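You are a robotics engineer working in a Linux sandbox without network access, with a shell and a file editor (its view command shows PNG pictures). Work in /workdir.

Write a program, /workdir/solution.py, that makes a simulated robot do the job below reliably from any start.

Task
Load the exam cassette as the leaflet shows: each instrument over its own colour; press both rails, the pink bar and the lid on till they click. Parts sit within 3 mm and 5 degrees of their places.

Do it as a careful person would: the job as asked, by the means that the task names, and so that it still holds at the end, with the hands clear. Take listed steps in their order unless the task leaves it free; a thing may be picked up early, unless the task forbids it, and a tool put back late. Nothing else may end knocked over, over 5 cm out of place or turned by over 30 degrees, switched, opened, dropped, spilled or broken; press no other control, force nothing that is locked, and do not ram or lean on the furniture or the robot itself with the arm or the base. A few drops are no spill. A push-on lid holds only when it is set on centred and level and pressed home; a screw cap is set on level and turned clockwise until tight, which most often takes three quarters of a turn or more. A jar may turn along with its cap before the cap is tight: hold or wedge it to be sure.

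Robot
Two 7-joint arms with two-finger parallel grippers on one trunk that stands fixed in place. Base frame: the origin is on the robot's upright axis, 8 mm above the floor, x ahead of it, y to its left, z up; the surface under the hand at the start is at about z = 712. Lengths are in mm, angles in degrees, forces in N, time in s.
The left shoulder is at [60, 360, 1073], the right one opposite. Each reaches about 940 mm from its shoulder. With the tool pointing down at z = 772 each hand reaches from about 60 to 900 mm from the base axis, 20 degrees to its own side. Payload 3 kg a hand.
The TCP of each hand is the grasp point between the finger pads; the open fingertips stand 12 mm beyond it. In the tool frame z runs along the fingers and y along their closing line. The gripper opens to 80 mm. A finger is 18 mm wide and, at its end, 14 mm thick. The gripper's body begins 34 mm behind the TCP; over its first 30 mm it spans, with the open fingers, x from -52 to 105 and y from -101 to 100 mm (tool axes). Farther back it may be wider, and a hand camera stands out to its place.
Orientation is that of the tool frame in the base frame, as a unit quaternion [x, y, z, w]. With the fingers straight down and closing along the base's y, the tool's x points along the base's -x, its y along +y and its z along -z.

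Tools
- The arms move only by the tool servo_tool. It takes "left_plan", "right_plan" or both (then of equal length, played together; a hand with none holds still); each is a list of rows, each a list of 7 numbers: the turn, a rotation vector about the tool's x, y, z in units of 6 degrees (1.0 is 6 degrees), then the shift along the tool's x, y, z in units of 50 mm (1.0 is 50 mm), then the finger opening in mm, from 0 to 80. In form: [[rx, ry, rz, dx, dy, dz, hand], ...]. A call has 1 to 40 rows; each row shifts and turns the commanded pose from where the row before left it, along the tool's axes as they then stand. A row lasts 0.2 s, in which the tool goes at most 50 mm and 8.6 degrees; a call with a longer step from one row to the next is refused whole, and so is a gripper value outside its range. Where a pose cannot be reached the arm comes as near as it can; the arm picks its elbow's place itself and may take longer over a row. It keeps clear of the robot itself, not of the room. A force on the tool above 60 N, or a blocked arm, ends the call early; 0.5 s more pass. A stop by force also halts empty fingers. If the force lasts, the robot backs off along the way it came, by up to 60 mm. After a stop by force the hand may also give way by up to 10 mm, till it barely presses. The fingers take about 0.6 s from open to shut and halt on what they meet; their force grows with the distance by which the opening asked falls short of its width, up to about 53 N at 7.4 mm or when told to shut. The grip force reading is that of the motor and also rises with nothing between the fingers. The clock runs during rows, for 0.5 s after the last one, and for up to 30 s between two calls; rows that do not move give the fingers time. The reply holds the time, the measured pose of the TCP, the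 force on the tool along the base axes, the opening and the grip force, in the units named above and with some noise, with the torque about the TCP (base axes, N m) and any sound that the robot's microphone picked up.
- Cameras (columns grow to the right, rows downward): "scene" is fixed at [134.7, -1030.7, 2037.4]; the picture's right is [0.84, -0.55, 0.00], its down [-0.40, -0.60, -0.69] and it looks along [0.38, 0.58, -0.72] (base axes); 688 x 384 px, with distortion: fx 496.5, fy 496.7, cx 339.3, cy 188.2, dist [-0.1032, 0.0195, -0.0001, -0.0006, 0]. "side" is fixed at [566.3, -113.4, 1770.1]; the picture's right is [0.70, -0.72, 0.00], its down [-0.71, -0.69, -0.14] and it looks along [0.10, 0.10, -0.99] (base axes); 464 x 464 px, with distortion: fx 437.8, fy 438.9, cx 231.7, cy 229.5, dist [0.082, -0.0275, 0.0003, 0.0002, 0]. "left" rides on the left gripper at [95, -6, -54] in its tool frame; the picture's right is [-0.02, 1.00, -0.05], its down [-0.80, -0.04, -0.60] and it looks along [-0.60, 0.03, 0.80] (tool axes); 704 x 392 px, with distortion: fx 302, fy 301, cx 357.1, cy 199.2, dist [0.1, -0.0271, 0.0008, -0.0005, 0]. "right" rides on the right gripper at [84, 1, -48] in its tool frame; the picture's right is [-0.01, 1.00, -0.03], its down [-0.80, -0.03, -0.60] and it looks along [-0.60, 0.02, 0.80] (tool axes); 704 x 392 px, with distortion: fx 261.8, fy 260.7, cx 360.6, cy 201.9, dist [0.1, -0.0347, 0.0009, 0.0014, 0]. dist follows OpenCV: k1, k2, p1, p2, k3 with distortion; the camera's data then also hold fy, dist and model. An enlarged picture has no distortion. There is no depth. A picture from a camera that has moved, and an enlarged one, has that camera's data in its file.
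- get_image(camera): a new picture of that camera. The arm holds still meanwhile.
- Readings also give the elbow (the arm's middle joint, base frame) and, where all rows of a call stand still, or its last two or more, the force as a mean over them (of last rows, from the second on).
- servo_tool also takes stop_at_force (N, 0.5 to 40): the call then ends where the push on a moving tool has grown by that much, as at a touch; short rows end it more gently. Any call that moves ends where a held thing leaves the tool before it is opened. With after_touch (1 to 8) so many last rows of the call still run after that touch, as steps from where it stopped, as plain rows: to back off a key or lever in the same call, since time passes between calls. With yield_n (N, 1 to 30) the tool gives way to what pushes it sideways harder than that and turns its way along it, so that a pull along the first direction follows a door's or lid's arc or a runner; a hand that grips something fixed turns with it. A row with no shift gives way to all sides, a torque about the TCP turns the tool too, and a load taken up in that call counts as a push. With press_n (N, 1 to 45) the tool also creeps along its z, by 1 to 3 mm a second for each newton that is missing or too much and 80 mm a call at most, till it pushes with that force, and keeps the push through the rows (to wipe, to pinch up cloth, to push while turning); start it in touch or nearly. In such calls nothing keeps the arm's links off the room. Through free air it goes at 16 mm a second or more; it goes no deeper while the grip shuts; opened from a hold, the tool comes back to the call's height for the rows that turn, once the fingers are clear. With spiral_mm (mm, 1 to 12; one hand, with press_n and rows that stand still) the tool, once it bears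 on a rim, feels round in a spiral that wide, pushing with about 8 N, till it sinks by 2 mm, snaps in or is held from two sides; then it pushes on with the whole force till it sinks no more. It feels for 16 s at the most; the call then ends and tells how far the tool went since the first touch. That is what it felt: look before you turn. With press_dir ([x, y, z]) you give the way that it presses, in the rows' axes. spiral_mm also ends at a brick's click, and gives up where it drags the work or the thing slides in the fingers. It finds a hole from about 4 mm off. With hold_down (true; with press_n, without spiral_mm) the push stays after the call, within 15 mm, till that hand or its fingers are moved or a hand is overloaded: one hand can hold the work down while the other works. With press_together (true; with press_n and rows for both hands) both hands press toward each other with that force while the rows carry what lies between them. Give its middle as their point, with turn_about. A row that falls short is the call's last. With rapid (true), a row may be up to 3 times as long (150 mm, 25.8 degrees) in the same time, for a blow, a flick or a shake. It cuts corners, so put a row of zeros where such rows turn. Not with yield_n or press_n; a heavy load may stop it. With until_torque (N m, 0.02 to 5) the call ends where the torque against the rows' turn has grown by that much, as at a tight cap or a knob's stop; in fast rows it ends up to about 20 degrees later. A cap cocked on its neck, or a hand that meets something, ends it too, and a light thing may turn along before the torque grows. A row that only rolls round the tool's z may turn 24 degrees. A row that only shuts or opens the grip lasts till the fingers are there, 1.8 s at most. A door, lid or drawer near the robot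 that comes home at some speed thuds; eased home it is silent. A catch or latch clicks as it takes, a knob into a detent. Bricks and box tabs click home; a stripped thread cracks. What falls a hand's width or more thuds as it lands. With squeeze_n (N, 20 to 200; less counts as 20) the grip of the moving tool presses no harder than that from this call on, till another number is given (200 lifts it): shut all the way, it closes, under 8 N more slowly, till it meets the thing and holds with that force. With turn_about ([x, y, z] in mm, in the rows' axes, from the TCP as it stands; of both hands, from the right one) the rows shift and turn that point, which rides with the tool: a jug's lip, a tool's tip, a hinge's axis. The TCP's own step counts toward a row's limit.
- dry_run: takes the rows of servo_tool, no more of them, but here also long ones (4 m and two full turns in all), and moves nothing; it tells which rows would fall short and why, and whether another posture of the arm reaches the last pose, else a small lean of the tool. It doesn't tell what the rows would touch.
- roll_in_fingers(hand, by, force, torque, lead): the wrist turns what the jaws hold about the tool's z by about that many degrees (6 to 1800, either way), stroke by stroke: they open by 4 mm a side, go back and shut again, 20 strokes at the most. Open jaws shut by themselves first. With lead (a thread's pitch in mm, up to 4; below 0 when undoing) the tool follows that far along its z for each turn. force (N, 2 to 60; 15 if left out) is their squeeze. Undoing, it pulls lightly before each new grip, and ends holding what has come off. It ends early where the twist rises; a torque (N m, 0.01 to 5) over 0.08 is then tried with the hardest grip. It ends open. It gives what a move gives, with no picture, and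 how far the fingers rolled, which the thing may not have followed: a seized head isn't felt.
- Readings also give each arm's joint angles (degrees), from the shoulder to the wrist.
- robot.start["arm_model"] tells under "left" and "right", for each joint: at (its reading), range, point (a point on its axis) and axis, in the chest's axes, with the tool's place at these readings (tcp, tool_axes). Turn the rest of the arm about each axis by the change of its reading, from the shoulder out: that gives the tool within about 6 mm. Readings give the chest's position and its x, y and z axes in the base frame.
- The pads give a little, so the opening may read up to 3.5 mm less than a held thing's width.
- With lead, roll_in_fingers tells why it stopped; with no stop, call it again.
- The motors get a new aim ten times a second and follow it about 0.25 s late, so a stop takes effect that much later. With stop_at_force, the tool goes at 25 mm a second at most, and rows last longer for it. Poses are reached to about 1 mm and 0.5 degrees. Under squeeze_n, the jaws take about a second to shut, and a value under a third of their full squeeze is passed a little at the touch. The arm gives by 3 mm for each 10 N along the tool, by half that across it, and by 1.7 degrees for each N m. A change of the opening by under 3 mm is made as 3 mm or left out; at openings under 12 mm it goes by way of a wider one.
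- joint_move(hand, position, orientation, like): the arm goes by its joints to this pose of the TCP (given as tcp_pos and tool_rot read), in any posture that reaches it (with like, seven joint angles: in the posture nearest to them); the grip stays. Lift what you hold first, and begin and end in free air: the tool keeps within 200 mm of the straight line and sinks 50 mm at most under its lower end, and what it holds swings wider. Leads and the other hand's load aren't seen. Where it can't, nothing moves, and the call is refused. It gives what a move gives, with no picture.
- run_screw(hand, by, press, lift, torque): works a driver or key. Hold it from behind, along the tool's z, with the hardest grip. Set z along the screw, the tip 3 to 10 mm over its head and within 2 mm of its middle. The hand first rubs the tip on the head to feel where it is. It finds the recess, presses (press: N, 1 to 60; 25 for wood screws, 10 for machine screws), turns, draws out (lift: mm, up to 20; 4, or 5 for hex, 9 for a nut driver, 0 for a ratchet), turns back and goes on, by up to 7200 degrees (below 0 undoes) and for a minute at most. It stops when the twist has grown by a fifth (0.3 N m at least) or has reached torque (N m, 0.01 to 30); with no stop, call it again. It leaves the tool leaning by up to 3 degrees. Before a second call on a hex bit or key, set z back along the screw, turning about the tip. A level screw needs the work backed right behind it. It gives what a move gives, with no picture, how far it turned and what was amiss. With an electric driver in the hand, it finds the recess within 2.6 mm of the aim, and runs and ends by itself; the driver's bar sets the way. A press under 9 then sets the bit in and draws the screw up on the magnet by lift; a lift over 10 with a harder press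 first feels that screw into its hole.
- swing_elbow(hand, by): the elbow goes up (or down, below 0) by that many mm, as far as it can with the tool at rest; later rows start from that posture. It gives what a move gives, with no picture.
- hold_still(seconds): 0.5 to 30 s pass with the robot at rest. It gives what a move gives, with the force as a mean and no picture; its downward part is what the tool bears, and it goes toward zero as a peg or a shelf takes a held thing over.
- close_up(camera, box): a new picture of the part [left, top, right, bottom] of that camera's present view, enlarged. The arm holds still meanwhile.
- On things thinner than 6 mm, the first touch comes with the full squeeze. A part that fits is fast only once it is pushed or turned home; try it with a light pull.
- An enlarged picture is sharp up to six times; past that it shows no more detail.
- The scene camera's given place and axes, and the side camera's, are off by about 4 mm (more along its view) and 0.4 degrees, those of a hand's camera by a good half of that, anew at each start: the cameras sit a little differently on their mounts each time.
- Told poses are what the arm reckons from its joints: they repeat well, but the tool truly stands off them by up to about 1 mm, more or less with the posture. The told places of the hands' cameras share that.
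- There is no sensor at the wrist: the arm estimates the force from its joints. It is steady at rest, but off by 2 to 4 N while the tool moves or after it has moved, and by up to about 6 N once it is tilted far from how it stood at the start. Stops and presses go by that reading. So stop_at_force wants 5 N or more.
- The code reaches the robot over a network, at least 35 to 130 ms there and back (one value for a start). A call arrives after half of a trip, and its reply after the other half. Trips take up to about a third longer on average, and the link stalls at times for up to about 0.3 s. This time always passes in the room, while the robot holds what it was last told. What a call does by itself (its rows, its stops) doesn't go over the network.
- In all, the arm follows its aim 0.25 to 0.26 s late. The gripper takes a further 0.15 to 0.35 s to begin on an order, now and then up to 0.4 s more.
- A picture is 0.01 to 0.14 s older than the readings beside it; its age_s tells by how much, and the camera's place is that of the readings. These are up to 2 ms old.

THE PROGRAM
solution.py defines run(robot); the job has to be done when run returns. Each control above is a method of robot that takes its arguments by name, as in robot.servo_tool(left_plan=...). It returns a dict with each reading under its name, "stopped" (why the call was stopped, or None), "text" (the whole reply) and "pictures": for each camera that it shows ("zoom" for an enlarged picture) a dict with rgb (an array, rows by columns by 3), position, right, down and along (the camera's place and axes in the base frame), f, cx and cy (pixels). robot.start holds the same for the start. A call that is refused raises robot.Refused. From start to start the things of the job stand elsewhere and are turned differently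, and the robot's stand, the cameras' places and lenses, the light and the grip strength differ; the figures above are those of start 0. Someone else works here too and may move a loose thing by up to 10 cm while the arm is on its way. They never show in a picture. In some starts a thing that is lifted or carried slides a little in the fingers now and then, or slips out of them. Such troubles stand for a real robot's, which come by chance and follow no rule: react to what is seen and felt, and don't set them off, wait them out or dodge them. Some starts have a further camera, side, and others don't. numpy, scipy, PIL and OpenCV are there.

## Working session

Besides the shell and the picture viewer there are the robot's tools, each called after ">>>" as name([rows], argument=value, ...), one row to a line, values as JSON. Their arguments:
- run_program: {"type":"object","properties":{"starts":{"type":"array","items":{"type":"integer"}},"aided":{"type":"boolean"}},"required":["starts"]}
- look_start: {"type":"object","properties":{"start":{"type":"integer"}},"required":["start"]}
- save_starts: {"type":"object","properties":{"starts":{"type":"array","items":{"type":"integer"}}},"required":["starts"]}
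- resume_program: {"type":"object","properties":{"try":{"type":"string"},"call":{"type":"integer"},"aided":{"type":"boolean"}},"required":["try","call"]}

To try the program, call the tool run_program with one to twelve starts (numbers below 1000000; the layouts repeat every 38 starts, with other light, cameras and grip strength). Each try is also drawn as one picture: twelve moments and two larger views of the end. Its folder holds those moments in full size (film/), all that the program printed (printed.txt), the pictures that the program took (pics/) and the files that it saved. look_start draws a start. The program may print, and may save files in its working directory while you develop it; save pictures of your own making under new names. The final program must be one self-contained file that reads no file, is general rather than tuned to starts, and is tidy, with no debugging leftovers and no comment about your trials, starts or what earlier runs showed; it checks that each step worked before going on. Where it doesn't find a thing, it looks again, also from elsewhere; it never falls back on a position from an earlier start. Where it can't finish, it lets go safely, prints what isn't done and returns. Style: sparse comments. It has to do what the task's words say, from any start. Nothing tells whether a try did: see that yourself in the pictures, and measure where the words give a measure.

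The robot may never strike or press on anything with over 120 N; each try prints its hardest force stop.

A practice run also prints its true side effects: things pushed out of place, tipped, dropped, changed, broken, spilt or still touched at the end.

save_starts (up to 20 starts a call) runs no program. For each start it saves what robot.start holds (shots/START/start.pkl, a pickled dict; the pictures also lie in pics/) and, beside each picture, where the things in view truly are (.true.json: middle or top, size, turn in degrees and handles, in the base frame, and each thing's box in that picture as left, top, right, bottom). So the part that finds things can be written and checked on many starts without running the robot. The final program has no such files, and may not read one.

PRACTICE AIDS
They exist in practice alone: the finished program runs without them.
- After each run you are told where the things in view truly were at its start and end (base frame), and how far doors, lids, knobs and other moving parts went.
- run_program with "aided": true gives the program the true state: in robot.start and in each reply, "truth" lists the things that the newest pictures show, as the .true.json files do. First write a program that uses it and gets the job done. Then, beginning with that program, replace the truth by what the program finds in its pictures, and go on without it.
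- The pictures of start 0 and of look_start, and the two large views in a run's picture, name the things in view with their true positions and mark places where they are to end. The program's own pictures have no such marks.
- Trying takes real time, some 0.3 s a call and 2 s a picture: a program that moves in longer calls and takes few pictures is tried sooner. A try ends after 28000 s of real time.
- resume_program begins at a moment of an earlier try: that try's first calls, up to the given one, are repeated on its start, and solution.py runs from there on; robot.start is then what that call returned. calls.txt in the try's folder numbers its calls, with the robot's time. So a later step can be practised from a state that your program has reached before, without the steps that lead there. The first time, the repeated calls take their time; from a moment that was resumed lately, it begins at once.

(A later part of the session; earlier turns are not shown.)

```bash
cd /workdir; cat src/g_job.py
```

```text
# ---------------------------------------------------------------- knowing where things are

FREE, PLANAR, IN_HAND = (9, 9, 9, 15, 8, 8), (9, 9, 0.01, 0.01, 0.01, 5), (6, 0.5, 3, 1, 6, 0.7)
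SLIDES = grid((0, 4), (0, 10, -10, 22, -22), (0, 8, -8))


class Bench:
    """The two arms, and what their cameras have shown of the kit."""

    def __init__(self, robot):
        self.arms = [Arm(robot, "right"), Arm(robot, "left")]
        self.busy, self.cassette, self.home, self.parts = None, None, None, []
        self.floor = 800

    def other(self, arm):
        return self.arms[arm is self.arms[0]]

    def go(self, arm, pose):
        if self.busy is not arm:
            self.other(arm).park(self.floor)
            self.busy = arm
        if arm.wound_up and not arm.load:
            arm.park(self.floor)
        arm.travel(pose, self.floor)

    def look(self, targets, distance, yaws):
        """One view of each target, all taken by the arm and from the side that suit best."""
        options = []
        for arm, yaw in itertools.product(self.arms, yaws):
            strains, poses = zip(*[arm.view_pose(target, distance, yaw, self.floor) for target in targets])
            change = abs(arm.twist(arm.pose)[1] - arm.twist(poses[0])[1]) / 200 + (arm is not self.busy)
            options.append((max(strains) + change + norm(targets[0] - arm.shoulder) / 150, arm, poses))
        strain, arm, poses = min(options, key=first)
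        views = []
        for pose in poses if strain < np.inf else ():
            arm.opening = 80
            self.go(arm, pose)
            views.append(arm.shoot())
        return views

    def loose(self, but=None):
        return [part for part in self.parts if part.pose is not None and part.seat is None and part is not but]

    def covers(self, but=None):
        return [(self.cassette.blocks, self.cassette.pose)] + [
            (part.blocks, self.cassette.pose * part.seat) for part in self.cassette.contents if part is not but]

    def obstacles(self, but=None):
        combs = grid((-48, -37, 37, 48), range(-16, 17, 4), [6]) * self.cassette.scale
        racks = [part.origin(combs) for part in self.parts if not part.clicks and part.origin is not None]
        return np.vstack([self.cassette.rim(), self.cassette.filling(), *racks, *[part.pose(part.hull) for part in self.loose(but)]])

    def calibrate(self, arm, rough):
        """Measures the cassette from four sides, together with how the arm's camera really sits."""
        views, seen = [], []
        strip = rough.pose(grid((-115, 115), (-65, 65), (-10, 20)))
        for yaw, distance, lean in ((-60, 190, 0), (0, 260, 22), (60, 190, 0), (0, 170, 0)):
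            yaw += heading(arm.outward(rough.pose.p) if yaw else rough.pose.y)
            self.go(arm, arm.view_pose(rough.pose.p, distance, yaw, self.floor, lean)[1])
            views.append(arm.shoot(strip))
            seen.append(spot_strip(views[-1], rough.pose.p, 180))
        sightings = [(view, found) for view, found in zip(views, seen) if found]
        if len(sightings) < 2:
            return None
        middle, _ = crossing([view for view, _ in sightings], [found.pose(Z * FLOOR) for _, found in sightings])
        view, found = sightings[-1]
        start = Pose(middle - Z * FLOOR, found.pose.R)
        size = found.scale * norm(middle - view.pose.p) / norm(found.pose(Z * FLOOR) - view.pose.p)
        fingers = arm.shoot(arm.pose(grid((-12, 12), (-62, 62), (-12, 16))))
        fingers.tool = None

        def unpack(x):
            arm.camera.fix[:] = x[5:]
            return start.nudged([*x[:3], 0, 0, x[3]]), size * (1 + x[4] / 100)

        def misses(x):
            pose, scale = unpack(x)
            return np.concatenate([all_misses(matches, pose, scale / cassette.scale), all_misses([pads] * 3, arm.pose)])

        x = np.zeros(11)
        for window in (7, 5, 5, 3, 2, 1, 0.7):
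            cassette = Cassette(*unpack(x), found.order)
            matches = match_all(cassette, cassette.pose, views, window)
            pads = Match(fingers, finger_pads(arm.gap), arm.pose, window)
            x = solve(misses, x, vec(10, 10, 15, 3, 4, 2.5, 2.5, 4, 0.25, 0.25, 0.25), window * 0.6)
        cassette = Cassette(*unpack(x), found.order)
        if agreement(matches, cassette.pose) > 0.75:
            return cassette
        arm.camera.fix[:] = 0
        return None

    def find_cassette(self):
        waiting = list(self.arms)
        for x, y in ((620, -130), (620, 130), (560, -330), (560, 330), (480, -60), (620, -130), (620, 130)):
            scout = self.arms[y > 0]
            self.go(scout, Pose((x, y, 1020), aim(0)))
            found = spot_strip(scout.shoot(), vec(x + 150, y, 725), 400)
            while found and waiting:
                self.floor = found.pose.p[2] + 70
                found = self.calibrate(waiting[0], found)
                if found:
                    waiting.pop(0)
                    self.adopt(found)
            if not waiting:
                return
        raise Stuck("the cassette is not to be seen")

    def adopt(self, cassette):
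        known = self.cassette
        if known and norm(known.pose.p - cassette.pose.p) < 4:
            pose = level((known.pose.p + cassette.pose.p) / 2, heading(known.pose.x + cassette.pose.x))
            cassette = Cassette(pose, (known.scale + cassette.scale) / 2, cassette.order)
            self.home = None
        self.cassette, self.home = cassette, self.home or cassette.pose
        self.floor = self.home.p[2] + RIM + 12

    def sweep(self, turned=0):
        """Views of the whole board."""
        stations = [(-260, -10), (-260, -150), (0, -150), (0, 0), (260, -150), (260, 20)]
        return [view for x, y in stations for view in self.look([self.home((x, y, 0))], 280, [heading(self.home.y) + turned])]

    def sightings(self, part, views):
        """The likeliest places of the part in the views, the best first."""
        height = self.home.p[2] + (part.stand if part.clicks else 12)
        found = []
        for view in views:
            eye, ray = view.pose.p, view.pose.z
            for score, pose in spot(view, part, eye + ray * (height - eye[2]) / ray[2], 280):
                place = self.home.local(pose.p)
                printed = (abs(self.cassette.pose.local(pose.p)[:2]) < (100, 70)).all()
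                on_lid = any(isinstance(lid, Lid) and norm(lid.pose.p - pose.p) < 130 for lid in self.loose(part))
                if abs(place[0]) < 520 and -300 < place[1] < 170:
                    found.append((0.6 * printed + 0.4 * on_lid - score * (-unit(pose.p - eye)[2]) ** 0.5, pose))
        places = []
        for _, pose in sorted(found, key=first):
            if all((abs(other.local(pose.p)) > np.maximum(0.6 * part.half, 18)).any() for other in places):
                places.append(pose)
        return places

    def track_cassette(self, views, covers=(), poses=None):
        pose, share = fit(self.cassette, poses or [self.cassette.pose], views, PLANAR, covers)
        if share > 0.48:
            self.cassette.pose = pose
        return share > 0.48

    def check_cassette(self):
        cassette = self.cassette
        for distance, turned in ((210, 0), (330, 0), (330, 45), (330, -45)):
            for view in self.look([cassette.pose.p], distance, [heading(self.home.y) + turned]):
                if self.track_cassette([view]):
                    return
                rail = Rail(cassette.scale)
                streaks = spot(view, rail, cassette.pose.p + Z * (12 if cassette.contents else FLOOR), 260)
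                poses = [level((*(pose * seat.inv()).p[:2], cassette.pose.p[2]), heading(pose.x * (pose.x @ cassette.pose.x)))
                         for _, pose in streaks for seat in rail.seats]
                strip = spot_strip(view, cassette.pose.p, 260)
                if self.track_cassette([view], poses=[strip.pose] + poses if strip else poses):
                    return
        raise Stuck("the cassette is not to be seen")

    def inspect(self, part, guess, again=True):
        """Measures the part from two sides, if it lies near guess."""
        sides = [guess.p + flat(axes(guess.x, Z)[:, 1]) * part.distance * s for s in (-0.28, 0.28)]
        views = self.look(sides, part.distance, (heading(guess.x), heading(-guess.x)))
        if not views:
            return False
        if norm(guess.p - self.cassette.pose.p) < 110:
            self.track_cassette(views, [(part.blocks, guess)])
            pose = isinstance(part, Instrument) and part.bedded(views, self.cassette.pose * part.seats[0])
            if pose:
                self.note(part, pose)
                return True
        taken = [self.cassette.pose(other.seat.p) for other in self.cassette.contents]
        starts = itertools.chain([guess], guesses(part, views, guess.p, part.half.max() + 110))
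        starts = (pose for pose in starts if all(norm(pose.p - place) > 10 for place in taken))
        pose, share = fit(part, itertools.islice(starts, 30), views, FREE, self.covers())
        if share < 0.6 or not self.could_lie(pose):
            return False
        self.note(part, pose)
        if again and (norm(pose.p - guess.p) > 35 or abs(pose.x @ guess.x) < 0.9):
            return self.inspect(part, part.pose, False)
        for other in self.loose(part):
            if norm(other.pose.p - pose.p) < part.half[0] + 15:
                beside, share = fit(other, [other.pose], views, FREE, [*self.covers(), (part.blocks, pose)])
                if share > 0.7 and norm(beside.p - other.pose.p) < 8:
                    self.note(other, beside)
        return True

    def could_lie(self, pose):
        """Tells a part from the print on the cassette's floor."""
        place = self.cassette.pose.local(pose.p)
        return (FLOOR + 3 if (abs(place[:2]) < (100, 80)).all() else -9) < place[2] < 70

    def note(self, part, pose):
        for twin in self.loose(part):
            if twin.name == part.name and norm(twin.pose.p - pose.p) < 16:
                twin.pose = None if part.pose is None or norm(part.pose.p - pose.p) < 16 else part.pose
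        part.pose = part.settled(pose)
        if part.origin is not None and norm(pose.p - part.origin.p) < 8:
            part.origin = Pose(pose.p, axes(flat(part.pose.x), Z))
        under = self.cassette.pose
        if isinstance(part, Lid) and abs(under.local(pose.p) - part.seats[0].p)[2] < 3.5 and pose.z[2] > 0.9996:
            self.cassette.pose = level((*pose.p[:2], under.p[2]), heading(pose.y * (pose.y @ under.x)))

    def locate(self, part):
        if part.pose is not None and self.inspect(part, part.pose):
            return
        for turned in (0, 50, -50):
            if any(self.inspect(part, guess) for guess in self.sightings(part, self.sweep(turned))[:4]):
                return
        raise Stuck(f"the {part.name} is not to be seen")

    def check_hold(self, arm, views, give=IN_HAND):
        """Measures how the load sits in the fingers."""
        part = arm.load
        if isinstance(part, Instrument):
            shift, clearness = part.slide(views, arm.pose * arm.hold)
            shift *= clearness > 0.07
            arm.hold += arm.hold.x * shift
            return abs(shift) <= 3.5
        starts = (arm.pose.nudged([x, 0, z, 0, pitch, 0]) * arm.hold for z, pitch, x in SLIDES)
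        pose, share = fit(part, starts, views, give, enough=0.75, windows=(4, 2.5, 1.5, 0.8))
        if share > 0.5:
            arm.hold = arm.pose.inv() * pose
        return share > 0.5


# ---------------------------------------------------------------- the job

class Job(Bench):
    PULL = 130

    def survey(self):
        self.find_cassette()
        scale, order = self.cassette.scale, list(self.cassette.order)
        self.work = self.home * Pose(-Y * self.PULL * scale)
        instruments = [Instrument(scale, colour, SLOTS[order.index(i)]) for i, colour in enumerate(COLOURS)]
        instruments[0].turns = (Pose(),)
        self.parts = [Rail(scale), Rail(scale), *instruments, Bar(scale), Lid(scale)]
        views = self.sweep()
        for part in self.parts[::-1]:
            twins = sum(other.name == part.name for other in self.loose())
            for pose in self.sightings(part, views)[twins:twins + 1]:
                part.pose = part.origin = pose if part.clicks or pose.x @ self.home.y > 0 else pose * HALF_TURN

    def free_seats(self, part):
        taken = [other.seat.p for other in self.cassette.contents]
        return [seat * way for seat in part.seats for way in part.turns if all(norm(seat.p - p) > 1 for p in taken)]

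    def plan(self, part, pose, onward, holds=None):
        """The best (cost, arm, tool pose, width) to take the part at pose; onward rates what follows."""
        obstacles = self.obstacles(part)
        obstacles = obstacles[np.argsort(norm(obstacles - pose.p))[:3000]]
        best = (np.inf, None, None, None)
        for cost, tool, width in part.grasps(pose, holds):
            if cost >= best[0]:
                break
            if tool(HAND_CORNERS)[:, 2].min() < self.home.p[2] + 5:
                continue
            cost += 4 * max(0, -clearance(tool, obstacles, width + 5))
            for arm in self.arms:
                total = cost + arm.strain(tool) + 0.4 * (arm is not self.busy)
                if total < best[0]:
                    total += onward(arm, tool.inv() * pose)
                    best = min(best, (total, arm, tool, width), key=first)
        return best

    def best_goal(self, arm, hold, goals):
        """The (cost, index) of the goal that suits this hold best."""
        rim = self.cassette.rim()
        costs = []
        for rank, goal in enumerate(goals):
            tool = goal * hold.inv()
            strain = arm.strain(tool)
            costs.append(strain + 0.1 * rank if strain < np.inf and clearance(tool, rim) > 3 else np.inf)
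        return min(zip(costs, itertools.count()), default=(np.inf, None))

    def toward(self, goals):
        return lambda arm, hold: self.best_goal(arm, hold, goals)[0]

    def spots(self, part):
        """Free places on the board from which one arm can take the part to its seat."""
        scale = self.cassette.scale
        places = [self.home * Pose((x * side * scale, y * scale, part.stand))
                  for y in (-165, -125) for x in (235, 280) for side in (-1, 1)]
        room = abs(part.hull).max(0)[:2] + (5, 24)
        if isinstance(part, (Instrument, Lid)):
            places = [other.origin for other in self.parts if type(other) is type(part) and other.origin is not None]
            room[1] -= 14
        places.sort(key=lambda pose: norm(pose.p - part.pose.p))
        others = np.vstack([other.pose(other.hull) for other in self.loose(part)] + [self.work(self.cassette.hull)])
        onward = self.toward([self.work * seat + Z * part.drop for seat in self.free_seats(part)])
        rated = [(round(self.plan(part, pose, onward)[0] / 2, 0), pose) for pose in places
                 if not (abs(pose.local(others)[:, :2]) < room).all(1).any()]
        return [pose * way for cost, pose in sorted(rated, key=first) if cost < np.inf for way in Part.turns]

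    def pick(self, part, plan):
        cost, arm, tool, width = plan
        if cost == np.inf:
            raise Stuck(f"the {part.name} is out of reach")
        grip = part.pose.inv() * tool
        room = clearance(tool, self.obstacles(part), width + 5)
        arm.opening = width + np.clip(5 + room, 5, part.play)
        self.go(arm, tool + Z * 40)
        pose, share = fit(part, [part.pose], [arm.shoot()], PLANAR, self.covers(), windows=(3, 1.5, 0.8))
        if share < 0.45:
            raise Mishap(f"the {part.name} is no longer where it was")
        tool = pose * grip
        arm.move(tool + axes(tool.y, Z)[:, 2] * 20)
        short = arm.feel(tool)
        if short > 7:
            raise Mishap(f"something is in the way of the {part.name}")
        if arm.stopped:
            arm.move(arm.pose + Z * 0.7)
        elif abs(short) > 0.6:
            arm.move(tool)
        opening = arm.opening
        arm.fingers(0, part.squeeze)
        if not -2.5 < arm.gap - width < 4:
            arm.fingers(opening)
            raise Mishap(f"the fingers missed the {part.name}")
        hold = arm.pose.inv() * pose
        hold = hold.turned(swing(hold.x, unit(hold.x * vec(1, 0, 1))))
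        arm.load, arm.hold, arm.clicked = part, hold + -Y * hold.p[1], False
        return arm

    def let_go(self, arm, play):
        part = arm.load
        part.pose = arm.pose * arm.hold
        arm.fingers(arm.gap + play)
        self.withdraw(arm)

    def withdraw(self, arm):
        arm.move(arm.raised(arm.pose, self.floor), 12)

    def put_down(self, arm, goals):
        cost, index = self.best_goal(arm, arm.hold, goals)
        goal = goals[index] if cost < np.inf else arm.load.pose
        self.go(arm, goal * arm.hold.inv() + Z * 25)
        self.check_hold(arm, [arm.shoot()])
        arm.move(goal * arm.hold.inv() + Z * 14)
        arm.feel(goal * arm.hold.inv() + Z * -6, 2)
        self.let_go(arm, arm.load.play)

    def set_aside(self, part):
        spots = self.spots(part)
        self.put_down(self.pick(part, self.plan(part, part.pose, self.toward(spots))), spots)

    def passing(self, giver, hold):
        """Poses of both tools at which the other hand takes the load by its other two faces."""
        near = self.home(-Y * 150)
        middle = vec(near[0] - near[1] * self.home.x[0] / self.home.x[1], 0, self.floor + 62)
        down = unit(-Y * giver.sign - Z)
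        top = unit(-Y * giver.sign + Z)
        R = axes(np.cross(top if hold.z[1] > -0.5 else -top, down), down)
        tool = Pose(middle - R @ hold.p, R)
        return tool, self.taking(tool * hold, tool.x, top)

    def taking(self, pose, away, top):
        face = max((pose.z, -pose.z, pose.y, -pose.y), key=lambda normal: normal @ top)
        over = Pose(pose.p, axes(-pose.x * (pose.x @ away), face))
        return over * Pose((48 * self.cassette.scale, 0, TIP - 3.5), FACING_DOWN)

    def turn_up(self, part):
        """Gives a part that lies on the wrong face a quarter turn, by passing it from hand to hand."""
        def onward(arm, hold):
            giving, taking = self.passing(arm, hold)
            return arm.strain(giving) + self.other(arm).strain(taking)

        giver = self.pick(part, self.plan(part, part.pose, onward, (72, 94)))
        taker = self.other(giver)
        self.withdraw(giver)
        self.check_hold(giver, [giver.shoot()], (6, 0.5, 3, 15, 6, 0.7))
        giving, taking = self.passing(giver, giver.hold)
        self.go(giver, giving)
        self.busy, taker.opening = None, 40
        taker.travel(taking * Pose((60, 0, -110)), self.floor)
        taker.move(taking * Pose(-Z * 50), 25)
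        self.check_hold(giver, [giver.shoot(), taker.shoot()], (6, 3, 3, 15, 6, 2))
        taking = self.taking(giver.pose * giver.hold, giver.pose.x, -taking.z)
        taker.move(taking * Pose(-Z * 25))
        if taker.feel(taking) < 3:
            taker.fingers(0)
        if not 8 < taker.gap < 2 * part.half[1:].max() + 2:
            taker.fingers(40)
            taker.move(taking * Pose((60, 0, -110)), 25)
            raise Mishap(f"the other hand missed the {part.name}")
        taker.load, taker.hold = part, taker.pose.inv() * giver.pose * giver.hold
        giver.fingers(45)
        giver.move(giver.pose * Pose(-Z * 35))
        giver.move(giver.pose * Pose((60, 0, -90)), 25)
        self.put_down(taker, self.spots(part))

    def hover(self, arm, seat, height):
        self.go(arm, self.cassette.pose * seat * arm.hold.inv() + Z * height)
        return self.measure(arm, seat)

    def measure(self, arm, seat, points=None):
        """Measures the load and its seat, and gives the tool pose that joins them."""
        view = arm.shoot(points)
        if not self.check_hold(arm, [view]):
            raise Mishap(f"the {arm.load.name} sits badly in the fingers")
        if not isinstance(arm.load, Lid) and not self.track_cassette([view], [(arm.load.blocks, arm.pose * arm.hold)]):
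            raise Mishap("the cassette is no longer where it was")
        return self.cassette.pose * seat * arm.hold.inv()

    def lay_in(self, arm, seat):
        """Lowers an instrument over its notches as far as there is room for the fingers."""
        part = arm.load
        tool = self.hover(arm, seat, 40)
        around = np.vstack([self.cassette.rim(), self.cassette.filling()])
        height = next((h for h in range(34, 0, -1) if clearance(tool + Z * (h - 1), around, arm.gap + 4) < 0.8), 1)
        arm.feel(tool + Z * height)
        height = (arm.pose.p - tool.p)[2] + 1.5 if arm.stopped else height
        tool = self.measure(arm, seat, (self.cassette.pose * seat)(grid((-55, 55), (-45, 45), (0, height))))
        arm.settle(tool + Z * height, 0.15)
        self.let_go(arm, 4)
        part.pose = self.cassette.pose * seat

    def set_on(self, arm, seat):
        """Sets a part on its seat, with no more of a push than the grip can bear."""
        part = arm.load
        entry = max(RIM * part.scale - seat.p[2] + part.stand, 0) + 4
        for aside in (0, 0, 1, -1):
            tool = self.hover(arm, seat, entry + 8) + self.cassette.pose.x * aside
            arm.settle(tool + Z * entry)
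            if entry > 25 and arm.feel(tool + Z * 11) < 2:
                arm.settle(tool + Z * 11)
            if not arm.stopped and arm.feel(tool + Z * -3, 2) < 7:
                if not arm.clicked:
                    arm.press(12)
                arm.press(2)
                arm.move(arm.pose + Z * 0.8)
                self.let_go(arm, 10)
                part.clicked, part.pressed = arm.clicked, False
                return
        raise Mishap(f"the {part.name} does not go on")

    def press_home(self, part):
        """Presses on the middle of the part with the shut fingers until it clicks."""
        top = part.pose(Z * part.half[2])
        options = []
        for arm, yaw, lean in itertools.product(self.arms, (0, 180), (0, 0.1, 0.2)):
            tool = Pose(top, aim(heading(part.pose.x) + yaw, arm.outward(top) * lean - Z)) * Pose(-Z * TIP)
            options.append((arm.strain(tool) + 20 * lean + (arm is not self.busy), arm, tool))
        strain, arm, tool = min(options, key=first)
        if strain == np.inf:
            raise Mishap(f"the {part.name} is out of reach")
        arm.opening, arm.clicked = 0, False
        self.go(arm, tool + Z * 20)
        if arm.feel(tool + Z * -5, 2) < 9:
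            for force in (12, 22, 32, 39, 45, 53):
                if not arm.clicked:
                    arm.press(force)
            arm.press(2)
        self.withdraw(arm)
        part.clicked, part.pressed = arm.clicked, True

    def seat_under(self, part):
        """The free seat on which the part lies, if there is one."""
        pose = self.cassette.pose.inv() * part.pose
        return next((seat for seat in self.free_seats(part) if norm(flat(pose.p - seat.p)) < 2.8 and pose.p[2] - seat.p[2] < 4.5
                     and pose.x @ seat.x > 0.9975 and pose.z[2] > 0.99), None)

    def install(self, part):
        """Takes the part one step toward its seat; tells whether it is seen to be there."""
        self.locate(part)
        seat = self.seat_under(part)
        if seat and part.clicked == part.clicks:
            part.seat = seat
            self.cassette.contents.append(part)
            return True
        if seat and not part.pressed:
            self.press_home(part)
            return False
        if part.pose.z[2] < 0.7:
            self.turn_up(part)
            return False
        if isinstance(part, Lid) and not seat:
            self.check_cassette()
        seats = self.free_seats(part)
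        goals = [self.cassette.pose * seat + Z * part.drop for seat in seats]
        plan = self.plan(part, part.pose, self.toward(goals))
        if plan[0] == np.inf:
            self.set_aside(part)
            return False
        arm = self.pick(part, plan)
        seat = seats[self.best_goal(arm, plan[2].inv() * part.pose, goals)[1]]
        if isinstance(part, Lid):
            self.floor = self.home.p[2] + RIM + 37
        (self.set_on if part.clicks else self.lay_in)(arm, seat)
        return False

    def review(self):
        """Looks the loaded instruments over, and takes those that have left their notches off the list."""
        cassette = self.cassette
        for x in vec(-48, 48) * cassette.scale:
            views = self.look([cassette.pose((x + s, 0, 17)) for s in (-25, 25)], 180, [heading(cassette.pose.y)])
            if not self.track_cassette(views):
                raise Mishap("the cassette is no longer where it was")
            for part in [part for part in cassette.contents if not part.clicks and part.seat.p[0] * x > 0]:
                if not part.bedded(views, cassette.pose * part.seat):
                    part.pose, part.seat = cassette.pose * part.seat, None
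                    cassette.contents.remove(part)
        return True

    def fetch_cassette(self):
        """Draws the cassette to the front of the board, where the fingers can come straight down into it."""
        self.check_cassette()
        cassette = self.cassette
        if norm(cassette.pose.p - self.work.p) < 10 and cassette.pose.x @ self.work.x > 0.997:
            return True
        way = [cassette.pose + (self.work.p - cassette.pose.p) * t for t in (0.25, 0.5, 0.75)] + [self.work]
        for part in self.loose():
            points = part.pose(part.hull)
            inside = (abs(cassette.pose.local(part.pose.p)[:2]) < vec(107, 93) * cassette.scale).all()
            if not inside and any((abs(pose.local(points)[:, :2] + (0, 10)) < vec(114, 108) * cassette.scale).all(1).any()
                                  for pose in way):
                self.locate(part)
                (self.turn_up if part.pose.z[2] < 0.7 else self.set_aside)(part)
                return False
        grips = [Pose(vec(0, -91.6, RIM - 3) * cassette.scale, way.R @ FACING_DOWN) for way in Part.turns]
        strain, arm, grip = min([(arm.strain(cassette.pose * grip) + arm.strain(self.work * grip) + (arm is not self.busy),
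                                  arm, grip) for arm in self.arms for grip in grips], key=first)
        if strain == np.inf:
            raise Stuck("the cassette is out of reach")
        arm.opening = 16
        self.go(arm, cassette.pose * grip + Z * 30)
        if self.track_cassette([arm.shoot()]) and arm.feel(cassette.pose * grip) < 4:
            arm.fingers(0)
            if 1 < arm.gap < 6:
                arm.follow(arm.path(arm.pose, self.work * cassette.pose.inv() * arm.pose, 5), stop_at_force=20)
                cassette.pose = level((*(arm.pose * grip.inv()).p[:2], cassette.pose.p[2]), heading(self.work.x))
            arm.fingers(16)
        self.withdraw(arm)
        return False

    def return_cassette(self):
        """Pushes the closed cassette back to where it stood."""
        lid, cassette = self.parts[-1], self.cassette
        distance = -self.home.local(cassette.pose.p)[1]
        if distance < 10:
            return True
        tool = Pose(cassette.pose((0, -96.5 * cassette.scale - 17, 28)), aim(heading(self.home.y)))
        end = tool + self.home.y * (distance + 8)
        arm = min(self.arms, key=lambda arm: arm.strain(end) + (arm is not self.busy))
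        arm.opening = 80
        self.go(arm, tool + Z * 35)
        if arm.feel(tool) < 3:
            arm.follow(arm.path(arm.pose, end, 5), stop_at_force=20)
            arm.move(arm.pose + self.home.y * -12)
            lid.pose = lid.pose + self.home.y * distance
        self.withdraw(arm)
        self.locate(lid)
        return False

    def free_hands(self):
        for arm in self.arms:
            with contextlib.suppress(Mishap):
                if arm.load:
                    part = arm.load
                    self.put_down(arm, [part.pose] if part.pose.z[2] < 0.7 or not isinstance(part, (Rail, Bar)) else self.spots(part))
            if arm.load:
                with contextlib.suppress(Mishap):
                    arm.feel(arm.pose + Z * (self.home.p[2] - arm.pose.p[2]))
                    self.let_go(arm, 10)
            self.withdraw(arm)

    def until_done(self, step, *arguments):
        for _ in range(10):
            try:
                if step(*arguments):
                    return
            except Mishap as mishap:
                print(f"Trying again: {mishap}.")
                self.free_hands()
                if step == self.install and not self.parts[-1].clicked:
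                    self.until_done(self.fetch_cassette)
        raise Stuck("a step kept failing")

    def do(self):
        self.survey()
        self.until_done(self.fetch_cassette)
        for part in self.parts[:-2]:
            self.until_done(self.install, part)
        self.until_done(self.review)
        for part in self.parts:
            if part.seat is None:
                self.until_done(self.install, part)
        self.until_done(self.return_cassette)


def run(robot):
    job = Job(robot)
    try:
        job.do()
        print("The cassette is loaded and closed.")
    except (Stuck, Mishap, robot.Refused) as reason:
        missing = [part.name for part in job.parts if part.seat is None] if job.parts else ["everything"]
        print(f"Stopped: {reason}. Not done: {', '.join(missing) or 'putting the cassette back'}.")
        job.free_hands()
    for arm in job.arms:
        with contextlib.suppress(Mishap, robot.Refused):
            arm.travel(arm.rest, job.floor)
```

```bash
cd /workdir; cat src/a_geom.py src/b_cam.py src/d_fit.py; cat dev/debug.py; cat mk.sh dev/tr.sh
```

```text
"""Loads the exam cassette: two rails, eight instruments, the hold-down bar and the lid."""
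import contextlib
import itertools
import re

import cv2
import numpy as np
from scipy.optimize import least_squares, linear_sum_assignment
from scipy.spatial.transform import Rotation

X, Y, Z = np.eye(3)


# ---------------------------------------------------------------- geometry

def first(items):
    return items[0]


def vec(*values):
    return np.array(values, float)


def norm(v):
    return np.linalg.norm(v, axis=-1)


def unit(v):
    return v / np.maximum(norm(v), 1e-9)[..., None]


def flat(v):
    return v * vec(1, 1, 0)


def turn(degrees):
    return Rotation.from_rotvec(degrees, degrees=True).as_matrix()


def turn_of(R):
    return Rotation.from_matrix(R).as_rotvec(degrees=True)


def heading(v):
    return np.degrees(np.arctan2(v[1], v[0]))


def wrap(angle, period=360):
    return (angle + period / 2) % period - period / 2


def swing(a, b):
    """The shortest turn, as a rotation vector, that takes direction a to direction b."""
    axis = np.cross(a, b)
    return unit(axis) * np.degrees(np.arctan2(norm(axis), a @ b))


def grid(xs, ys, zs):
    return np.array(list(itertools.product(xs, ys, zs)), float)


def cloud(low, high, spacing=4):
    """Points all over the top and the bottom of a box."""
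    xs, ys = (np.linspace(low[i], high[i], int((high[i] - low[i]) / spacing) + 2) for i in (0, 1))
    return grid(xs, ys, {low[2], high[2]})


def axes(x, z):
    """Axes with x as given and z as near to the given one as it can be."""
    y = unit(np.cross(z, x))
    return np.column_stack([unit(x), y, np.cross(unit(x), y)])


class Pose:
    def __init__(self, p=(0, 0, 0), R=None):
        self.p = np.array(p, float)
        self.R = np.eye(3) if R is None else R
        self.x, self.y, self.z = self.R.T

    def __call__(self, points):
        return np.asarray(points, float) @ self.R.T + self.p

    def __mul__(self, other):
        return Pose(self(other.p), self.R @ other.R)

    def __add__(self, shift):
        return Pose(self.p + shift, self.R)

    def inv(self):
        return Pose(-self.p @ self.R, self.R.T)

    def local(self, points):
        return (points - self.p) @ self.R

    def nudged(self, six):
        return self * Pose(six[:3], turn(six[3:6]))

    def turned(self, degrees, about=None):
        about = self.p if about is None else about
        R = turn(degrees)
        return Pose(about + R @ (self.p - about), R @ self.R)


def level(p, yaw):
    return Pose(p, turn(Z * yaw))


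HALF_TURN = level((0, 0, 0), 180)


# ---------------------------------------------------------------- cameras

def told_pose(picture):
    axes = np.column_stack([picture["right"], picture["down"], picture["along"]])
    return Pose(picture["position"], Rotation.from_matrix(axes).as_matrix())


def to_pixels(lens, points):
    depth = np.maximum(points[..., 2], 1)
    x, y = points[..., 0] / depth, points[..., 1] / depth
    if "dist" in lens:
        k1, k2, p1, p2, k3 = lens["dist"]
        r = np.minimum(x * x + y * y, 3)
        gain = 1 + r * (k1 + r * (k2 + r * k3))
        x, y = (x * gain + 2 * p1 * x * y + p2 * (r + 2 * x * x),
                y * gain + 2 * p2 * x * y + p1 * (r + 2 * y * y))
    return np.stack([lens["cx"] + lens["f"] * x, lens["cy"] + lens.get("fy", lens["f"]) * y], -1)


def balanced(rgb):
    """The picture scaled so that its prevailing light grey becomes (1, 1, 1)."""
    pixels = rgb[::4, ::4].reshape(-1, 3) + 1.0
    pixels = pixels[pixels.max(1) < 250] if (pixels.max(1) < 250).mean() > 0.2 else pixels
    pixels = pixels[pixels.min(1) >= np.percentile(pixels.min(1), 65)]
    tint = np.log(pixels / pixels[:, 1:2])
    grey = np.median(tint, 0)
    for width in (0.12, 0.08, 0.05):
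        weight = np.exp(-(norm(tint - grey) / width) ** 2) + 1e-9
        grey = weight @ tint / weight.sum()
    return (rgb / (weight @ pixels / weight.sum())).astype(np.float32)


class View:
    """One picture, with the place of the camera and of the hand that carries it."""

    def __init__(self, picture, fix=None, tool=None, gap=80):
        self.lens, self.tool, self.gap = picture, tool, gap
        self.fix = np.zeros(6) if fix is None else fix
        self.told = told_pose(picture)
        self.rgb = cv2.GaussianBlur(balanced(picture["rgb"]), (0, 0), 0.7)
        self.size = vec(*self.rgb.shape[1::-1])

    @property
    def pose(self):
        return self.told.nudged(self.fix)

    def project(self, points):
        return to_pixels(self.lens, self.pose.local(points))

    def shows(self, points, border=3):
        uv = self.project(points)
        ahead = self.pose.local(points)[..., 2] > 10
        return ahead & (uv >= border).all(-1) & (uv < self.size - border - 1).all(-1)

    def sample(self, uv):
        maps = np.atleast_2d(uv[..., 0]).astype(np.float32), np.atleast_2d(uv[..., 1]).astype(np.float32)
        colours = cv2.remap(self.rgb, *maps, cv2.INTER_LINEAR, borderMode=cv2.BORDER_REPLICATE)
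        return colours.reshape(*uv.shape[:-1], 3)

    def colour_at(self, points):
        return np.where(self.shows(points, 0)[..., None], self.sample(self.project(points)), 1)


class Camera:
    def __init__(self, robot, name, tool):
        self.robot, self.name = robot, name
        self.lens = robot.start["pictures"][name]
        self.mount = tool.inv() * told_pose(self.lens)
        self.fix = np.zeros(6)

    def shoot(self, tool, gap, points=None):
        """A new view, enlarged to the given points if there are any."""
        if points is None:
            return View(self.robot.get_image(camera=self.name)["pictures"][self.name], self.fix, tool, gap)
        uv = to_pixels(self.lens, (tool * self.mount).nudged(self.fix).local(points))
        size = vec(*self.lens["rgb"].shape[1::-1]) - 1
        low = np.clip(uv.min(0), 0, size - 60)
        corners = [int(v) for v in (*low, *np.clip(uv.max(0), low + 60, size))]
        return View(self.robot.close_up(camera=self.name, box=corners)["pictures"]["zoom"], self.fix, tool, gap)


# ---------------------------------------------------------------- fitting shapes to pictures

def line(a, b, outward, count, kind=0):
    """Edge samples between a and b, as rows of point, tangent, outward direction and kind."""
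    a, b = vec(*a), vec(*b)
    points = a + (np.arange(count)[:, None] + 0.5) / count * (b - a)
    return np.hstack([points, np.tile([*unit(b - a), *outward, kind], (count, 1))])


def frame(centre, a, b, counts, kind=0, sense=1):
    """Edge samples round a level rectangle with half sides a and b."""
    c, rows = vec(*centre), []
    for s in (-1, 1):
        rows.append(line(c + vec(-0.85 * a, s * b, 0), c + vec(0.85 * a, s * b, 0), Y * s * sense, counts[0], kind))
        rows.append(line(c + vec(s * a, -0.85 * b, 0), c + vec(s * a, 0.85 * b, 0), X * s * sense, counts[1], kind))
    return np.vstack(rows)


def box(low, high):
    """A convex block, as rows (normal, offset) of its faces."""
    return np.column_stack([np.vstack([np.eye(3), -np.eye(3)]), [*high, *-vec(*low)]])


def hidden(blocks, eye, points, beyond=1.0):
    """Which of the sight lines from eye to points pass through a block."""
    result = np.zeros(len(points), bool)
    for block in blocks:
        rate = (points - eye) @ block[:, :3].T
        t = (block[:, 3] - block[:, :3] @ eye) / np.where(abs(rate) < 1e-9, 1e-9, rate)
        enter = np.where(rate <= -1e-9, t, 0).max(1)
        leave = np.where(rate > -1e-9, t, beyond).min(1)
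        result |= enter < np.minimum(leave, beyond) - 1e-4
    return result


def finger(opening):
    """The blocks of the finger on the tool's +y side."""
    y = opening / 2
    taper = [*unit(vec(0, 1, 0.55)), unit(vec(0, 1, 0.55)) @ vec(0, y + 15, -6)]
    return [box((-9, y - 0.7, -7), (9, y + 15, TIP)), np.vstack([box((-11, y + 6, -45), (11, y + 27, -5)), taper])]


def in_sight(view, points, covers=()):
    """Which points the view shows, given the fingers and covers, a list of (blocks, pose)."""
    if view.tool is not None:
        blocks = [block + vec(0, 0, 0, 0.7) for block in finger(view.gap)]
        covers = [*covers, (blocks, view.tool), (blocks, view.tool * HALF_TURN)]
    seen = view.shows(points)
    for blocks, pose in covers:
        seen &= ~hidden(blocks, pose.local(view.pose.p), pose.local(points))
    return seen


class Match:
    """Where one view shows the edges of a shape, sought within window mm of their places."""

    def __init__(self, view, shape, pose, window, covers=(), offset=Pose()):
        pose = pose * offset
        edges = shape.edges(pose.local(view.pose.p), pose.R[2])
        edges = edges[in_sight(view, pose(edges[:, :3]), covers)]
        self.view, self.points, self.kind = view, offset(edges[:, :3]), edges[:, 9].astype(int)
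        places = pose(edges[:, :3])
        uv = view.project(places)
        self.normal = unit(view.project(places + edges[:, 3:6] @ pose.R.T * 0.2) - uv)[:, ::-1] * vec(1, -1)
        outward = view.project(places + edges[:, 6:9] @ pose.R.T * 0.2) - uv
        self.normal *= np.where((outward * self.normal).sum(1) < 0, -1, 1)[:, None]
        self.pixel = view.pose.local(places)[:, 2] / view.lens["f"]
        self.target, self.found = uv, np.zeros(len(uv), bool)
        if len(uv):
            self.search(shape.contrast(view, pose), uv, window)

    def search(self, contrast, uv, window):
        span = np.maximum(window / self.pixel, 3)
        t = np.linspace(-1, 1, 2 * int(np.clip(span.max() * 1.2, 10, 45)) + 1)
        offsets = t * span[:, None]
        normal = self.normal[:, None]
        spots = uv[:, None] + offsets[..., None] * normal
        inner, outer = self.view.sample(spots - 1.5 * normal), self.view.sample(spots + 1.5 * normal)
        strength = contrast(inner, outer, self.kind, window <= 1)
        best = (strength * (1 - 0.4 * t * t)).argmax(1)[:, None]
        peak = np.take_along_axis(strength, best, 1)
        weight = np.clip(strength - 0.6 * peak, 0, None) * (abs(offsets - np.take_along_axis(offsets, best, 1)) < 4)
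        shift = (weight * offsets).sum(1) / (weight.sum(1) + 1e-9)
        self.target = uv + shift[:, None] * self.normal
        self.found = (peak[:, 0] > 0.04) & (abs(t[best[:, 0]]) < 0.99)

    def misses(self, pose, scale=1.0):
        gaps = self.view.project(pose(self.points * scale)) - self.target
        return ((gaps * self.normal).sum(1) * self.pixel)[self.found]


def all_misses(matches, pose, scale=1.0):
    return np.concatenate([match.misses(pose, scale) for match in matches])


def solve(misses, x, give, width):
    """Robust Gauss-Newton steps; give is how far each unknown is expected to be from zero."""
    for _ in range(4):
        r = misses(x)
        J = np.column_stack([(misses(x + step) - r) / 1e-3 for step in np.eye(len(x)) * 1e-3])
        w = 0.5 / (1 + (r / width) ** 2) ** 2
        x = x - np.linalg.solve(J.T @ (J * w[:, None]) + np.diag(give ** -2.0), J.T @ (w * r) + x * give ** -2.0)
    return x


def agreement(matches, pose):
    """The share of the visible edges that the views show at their places."""
    hits = sum((abs(m.misses(pose)) < np.maximum(0.5, m.pixel[m.found])).sum() for m in matches)
    return hits / max(sum(len(m.found) for m in matches), 20)


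def match_all(shape, pose, views, window, covers=()):
    covers = [*covers, *shape.covers(pose)] if hasattr(shape, "covers") else covers
    return [Match(view, member, pose, window, covers, offset) for view in views for member, offset in shape.members]


def fit(shape, poses, views, give, covers=(), enough=0.8, windows=(6, 4, 2.5, 1.5, 0.8)):
    """The pose at which the views show the shape best, sought from each of poses, and how well they do."""
    best, most = None, 0
    for pose in poses:
        upright = Pose(pose.p, axes(pose.x, Z))
        roll, x = upright.inv() * pose, np.zeros(6)
        for window in windows:
            matches = match_all(shape, pose, views, window, covers)
            x = solve(lambda v: all_misses(matches, upright.nudged(v) * roll), x, vec(*give), window * 0.6)
            pose = upright.nudged(x) * roll
        share = agreement(matches, pose)
        if share > most + 0.02:
            best, most = pose, share
        if most >= enough:
            break
    return best, most




# ---- development only
import pickle, sys, traceback
np.set_printoptions(suppress=True, linewidth=200, precision=1)
LOG = dict(shots=[], fits=[], joints=[]); OUT = []; CALLS = [0]; JOB = [None]
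_print = print
def say(*a): OUT.append(f'[{CALLS[0]}] ' + ' '.join(str(x) for x in a))
def print(*a): say('##', *a); _print(f'[{CALLS[0]}]', *a)
def _shoot(self, tool, gap, points=None, old=Camera.shoot):
    v = old(self, tool, gap, points); CALLS[0] += 1; v.n = CALLS[0]
    LOG['shots'].append(dict(n=v.n, side=self.name, pic={a: b for a, b in v.lens.items() if a != 'rgb'}, p=tool.p, R=tool.R, gap=gap, fix=v.fix, zoom=points is not None))
    return v
Camera.shoot = _shoot
def _read(self, reply, old=Arm.read):
    if hasattr(self, 'pose'): CALLS[0] += 1
    old(self, reply)
    extra = [l[:170] for l in reply['text'].split('\n') if not l.startswith(('left_', 'right_', 'chest', 'clock', 'left joints', 'right joints')) and 'as much as was asked' not in l]
    LOG['joints'].append((CALLS[0], self.side, reply[self.side + '_joint angles'], self.pose.p, self.pose.R, reply[self.side + '_ft_force']))
    if extra and CALLS[0]: say('  text', self.side, extra, 'gap', self.gap)
Arm.read = _read
def _feel(self, pose, step=5, old=Arm.feel):
    r = old(self, pose, step); say('  feel', self.side, sys._getframe(1).f_code.co_name, round(r, 1), 'STOP' if self.stopped else '', (self.pose.p - pose.p) @ JOB[0].home.R); return r
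Arm.feel = _feel
def _settle(self, pose, within=0.4, old=Arm.settle):
    n = CALLS[0]; old(self, pose, within); say('  settle', CALLS[0] - n, ' '.join(f'{v:.2f}' for v in (*pose.local(self.pose.p), turn_of(self.pose.R @ pose.R.T)[2])))
Arm.settle = _settle
def _press(self, force, old=Arm.press):
    z = self.pose.p[2]; old(self, force); say('  press', force, round(self.pose.p[2] - z, 1), self.clicked, LOG['joints'][-1][-1])
Arm.press = _press
def _fingers(self, opening, squeeze=200, old=Arm.fingers):
    p = self.pose; old(self, opening, squeeze); say('  fingers', self.side, round(opening, 1), self.gap, p.local(self.pose.p), turn_of(self.pose.R @ p.R.T))
Arm.fingers = _fingers
def fit(shape, poses, views, give, covers=(), old=fit, **kw):
    used = []
    def gen():
        for p in poses: used.append(p); yield p
    pose, share = old(shape, gen(), views, give, covers, **kw)
    shape = getattr(shape, 'part', shape); name = getattr(shape, 'name', 'cassette'); who = sys._getframe(1).f_code.co_name
    d = used[0].inv() * pose if pose is not None else Pose()
    say('  fit', who, name, [v.n for v in views], f'{share:.2f} x{len(used)}', d.p, turn_of(d.R))
    LOG['fits'].append(dict(who=who, name=name, views=[v.n for v in views], share=share, starts=[(p.p, p.R) for p in used], pose=pose and (pose.p, pose.R), give=give, kw=kw, k=shape.scale,
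                            covers=[(b, p.p, p.R) for b, p in covers], contents=[(c.name, c.seat.p, c.seat.R) for c in getattr(shape, 'contents', [])]))
    return pose, share
def _slide(self, views, pose, old=Instrument.slide):
    r = old(self, views, pose); who = sys._getframe(1).f_code.co_name; say('  slide', who, self.name, [v.n for v in views], f'{r[0]:.1f} {r[1]:.2f}')
    LOG['fits'].append(dict(who=who, name=self.name, views=[v.n for v in views], share=r[1], starts=[(pose.p, pose.R)], pose=(pose.p + pose.x * r[0], pose.R), k=self.scale, covers=[])); return r
Instrument.slide = _slide
def _wrap(name, before=None, after=None):
    old = getattr(Job, name)
    def f(self, *a):
        if before: say(name, *before(self, *a))
        r = old(self, *a)
        if after: say(name, *after(self, r, *a))
        return r
    setattr(Job, name, f)
def _loc(j, pose): return 'none' if pose is None else f'{j.home.local(pose.p)} yaw {heading(pose.x) - heading(j.home.x):.0f} tilt {np.degrees(np.arccos(min(1, pose.z[2]))):.0f}'
_wrap('calibrate', after=lambda j, r, arm, _: (arm.side, r and (r.pose.p, round(heading(r.pose.x), 2), round(r.scale, 4), r.order), arm.camera.fix))
_wrap('survey', after=lambda j, r: [f'\n      {p.name} {_loc(j, p.pose)}' for p in j.parts])
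_wrap('pick', lambda j, p, plan: (p.name, _loc(j, p.pose), f'cost {plan[0]:.1f}', *((plan[1].side, 'lean', round(norm(plan[1].twist(plan[2])[0])), 'yaw', round(plan[1].twist(plan[2])[1]), 'at', plan[2].local(p.pose.p)) if plan[1] else ())))
_wrap('seat_under', after=lambda j, r, p: (p.name, bool(r), *min(((j.cassette.pose.local(p.pose.p) - s.p, turn_of((j.cassette.pose * s * w).R.T @ p.pose.R)) for s in p.seats for w in p.turns), key=lambda e: norm(e[0]) + norm(e[1]))))
for _n in ('turn_up', 'set_aside'): _wrap(_n, lambda j, p: (p.name,))
_wrap('fetch_cassette', after=lambda j, r: (r, _loc(j, j.cassette.pose)))
_wrap('return_cassette', after=lambda j, r: (r, _loc(j, j.cassette.pose)))
_wrap('let_go', lambda j, arm, play: (arm.load.name, _loc(j, arm.pose * arm.hold)))
_wrap('do', lambda j: (JOB.__setitem__(0, j) or '',))
def _score(robot):
    j = JOB[0]; T = {}; k = j.cassette.scale
    for cam in robot.start['pictures']:
        for t in robot.get_image(camera=cam).get('truth') or []: T[t['name'], tuple(t['centre'])] = t
    get = lambda n: [t for t in T.values() if n in t['name']]
    ref = (get('exam cassette') or get('cassette lid'))[0]; yaw = ref['yaw'] + 90; yaw = heading(j.home.y) + wrap(yaw - heading(j.home.y), 180) - 90
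    z0 = ref['centre'][2] - (19 if 'exam' in ref['name'] else 45) * k
    C = level((*ref['centre'][:2], z0), yaw); worst = []
    want = [(n, (x, 10 * (n == 'mirror'), 17.4)) for n, x in zip('mirror explorer gauge curette excavator packer applicator paddle'.split(), SLOTS)]
    for n, p in want + [('rail', (0, 42.5, 13.5)), ('rail', (0, -42.5, 13.5)), ('bar', (0, 0, 29.5)), ('lid', (0, 0, 45))]:
        e = min([(round(float(norm(C.local(vec(*t['centre'])) - vec(*p) * k)), 1), round(abs(wrap(t['yaw'] - yaw, 90)))) for t in get(n)], default=(-1, 0)); worst.append((*e, n))
    say('SCORE', *sorted(worst)[::-1][:2], 'yaw', max(w[1] for w in worst), 'unseen', sum(w[0] < 0 for w in worst), 'home', j.home.local(C.p)[:2])
def run(robot, old=run):
    try:
        old(robot)
        if robot.start.get('truth'): _score(robot)
    finally:
        open('trace.txt', 'w').write('\n'.join(OUT) + '\n'); pickle.dump(LOG, open('log.pkl', 'wb'))
#!/bin/bash
cd /workdir
if [ "$1" = final ]; then cat src/*.py > solution.py; else cat src/*.py dev/debug.py "$@" > solution.py; fi
python3 -c "import ast;ast.parse(open('solution.py').read())" && wc -l solution.py
#!/bin/bash
# tr.sh run start from to
awk -F'[][]' -v a=$3 -v b=$4 '$2>=a && $2<=b' /workdir/runs/$1_start$2/trace.txt | grep -v "stops so far[^']*'\] gap" | sed 's/  */ /g; s/ instrument//; s/track_cassette cassette/cass/; s/-0\. /0 /g; s/-0\.\]/0]/g' | cut -c1-${5:-150}
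```

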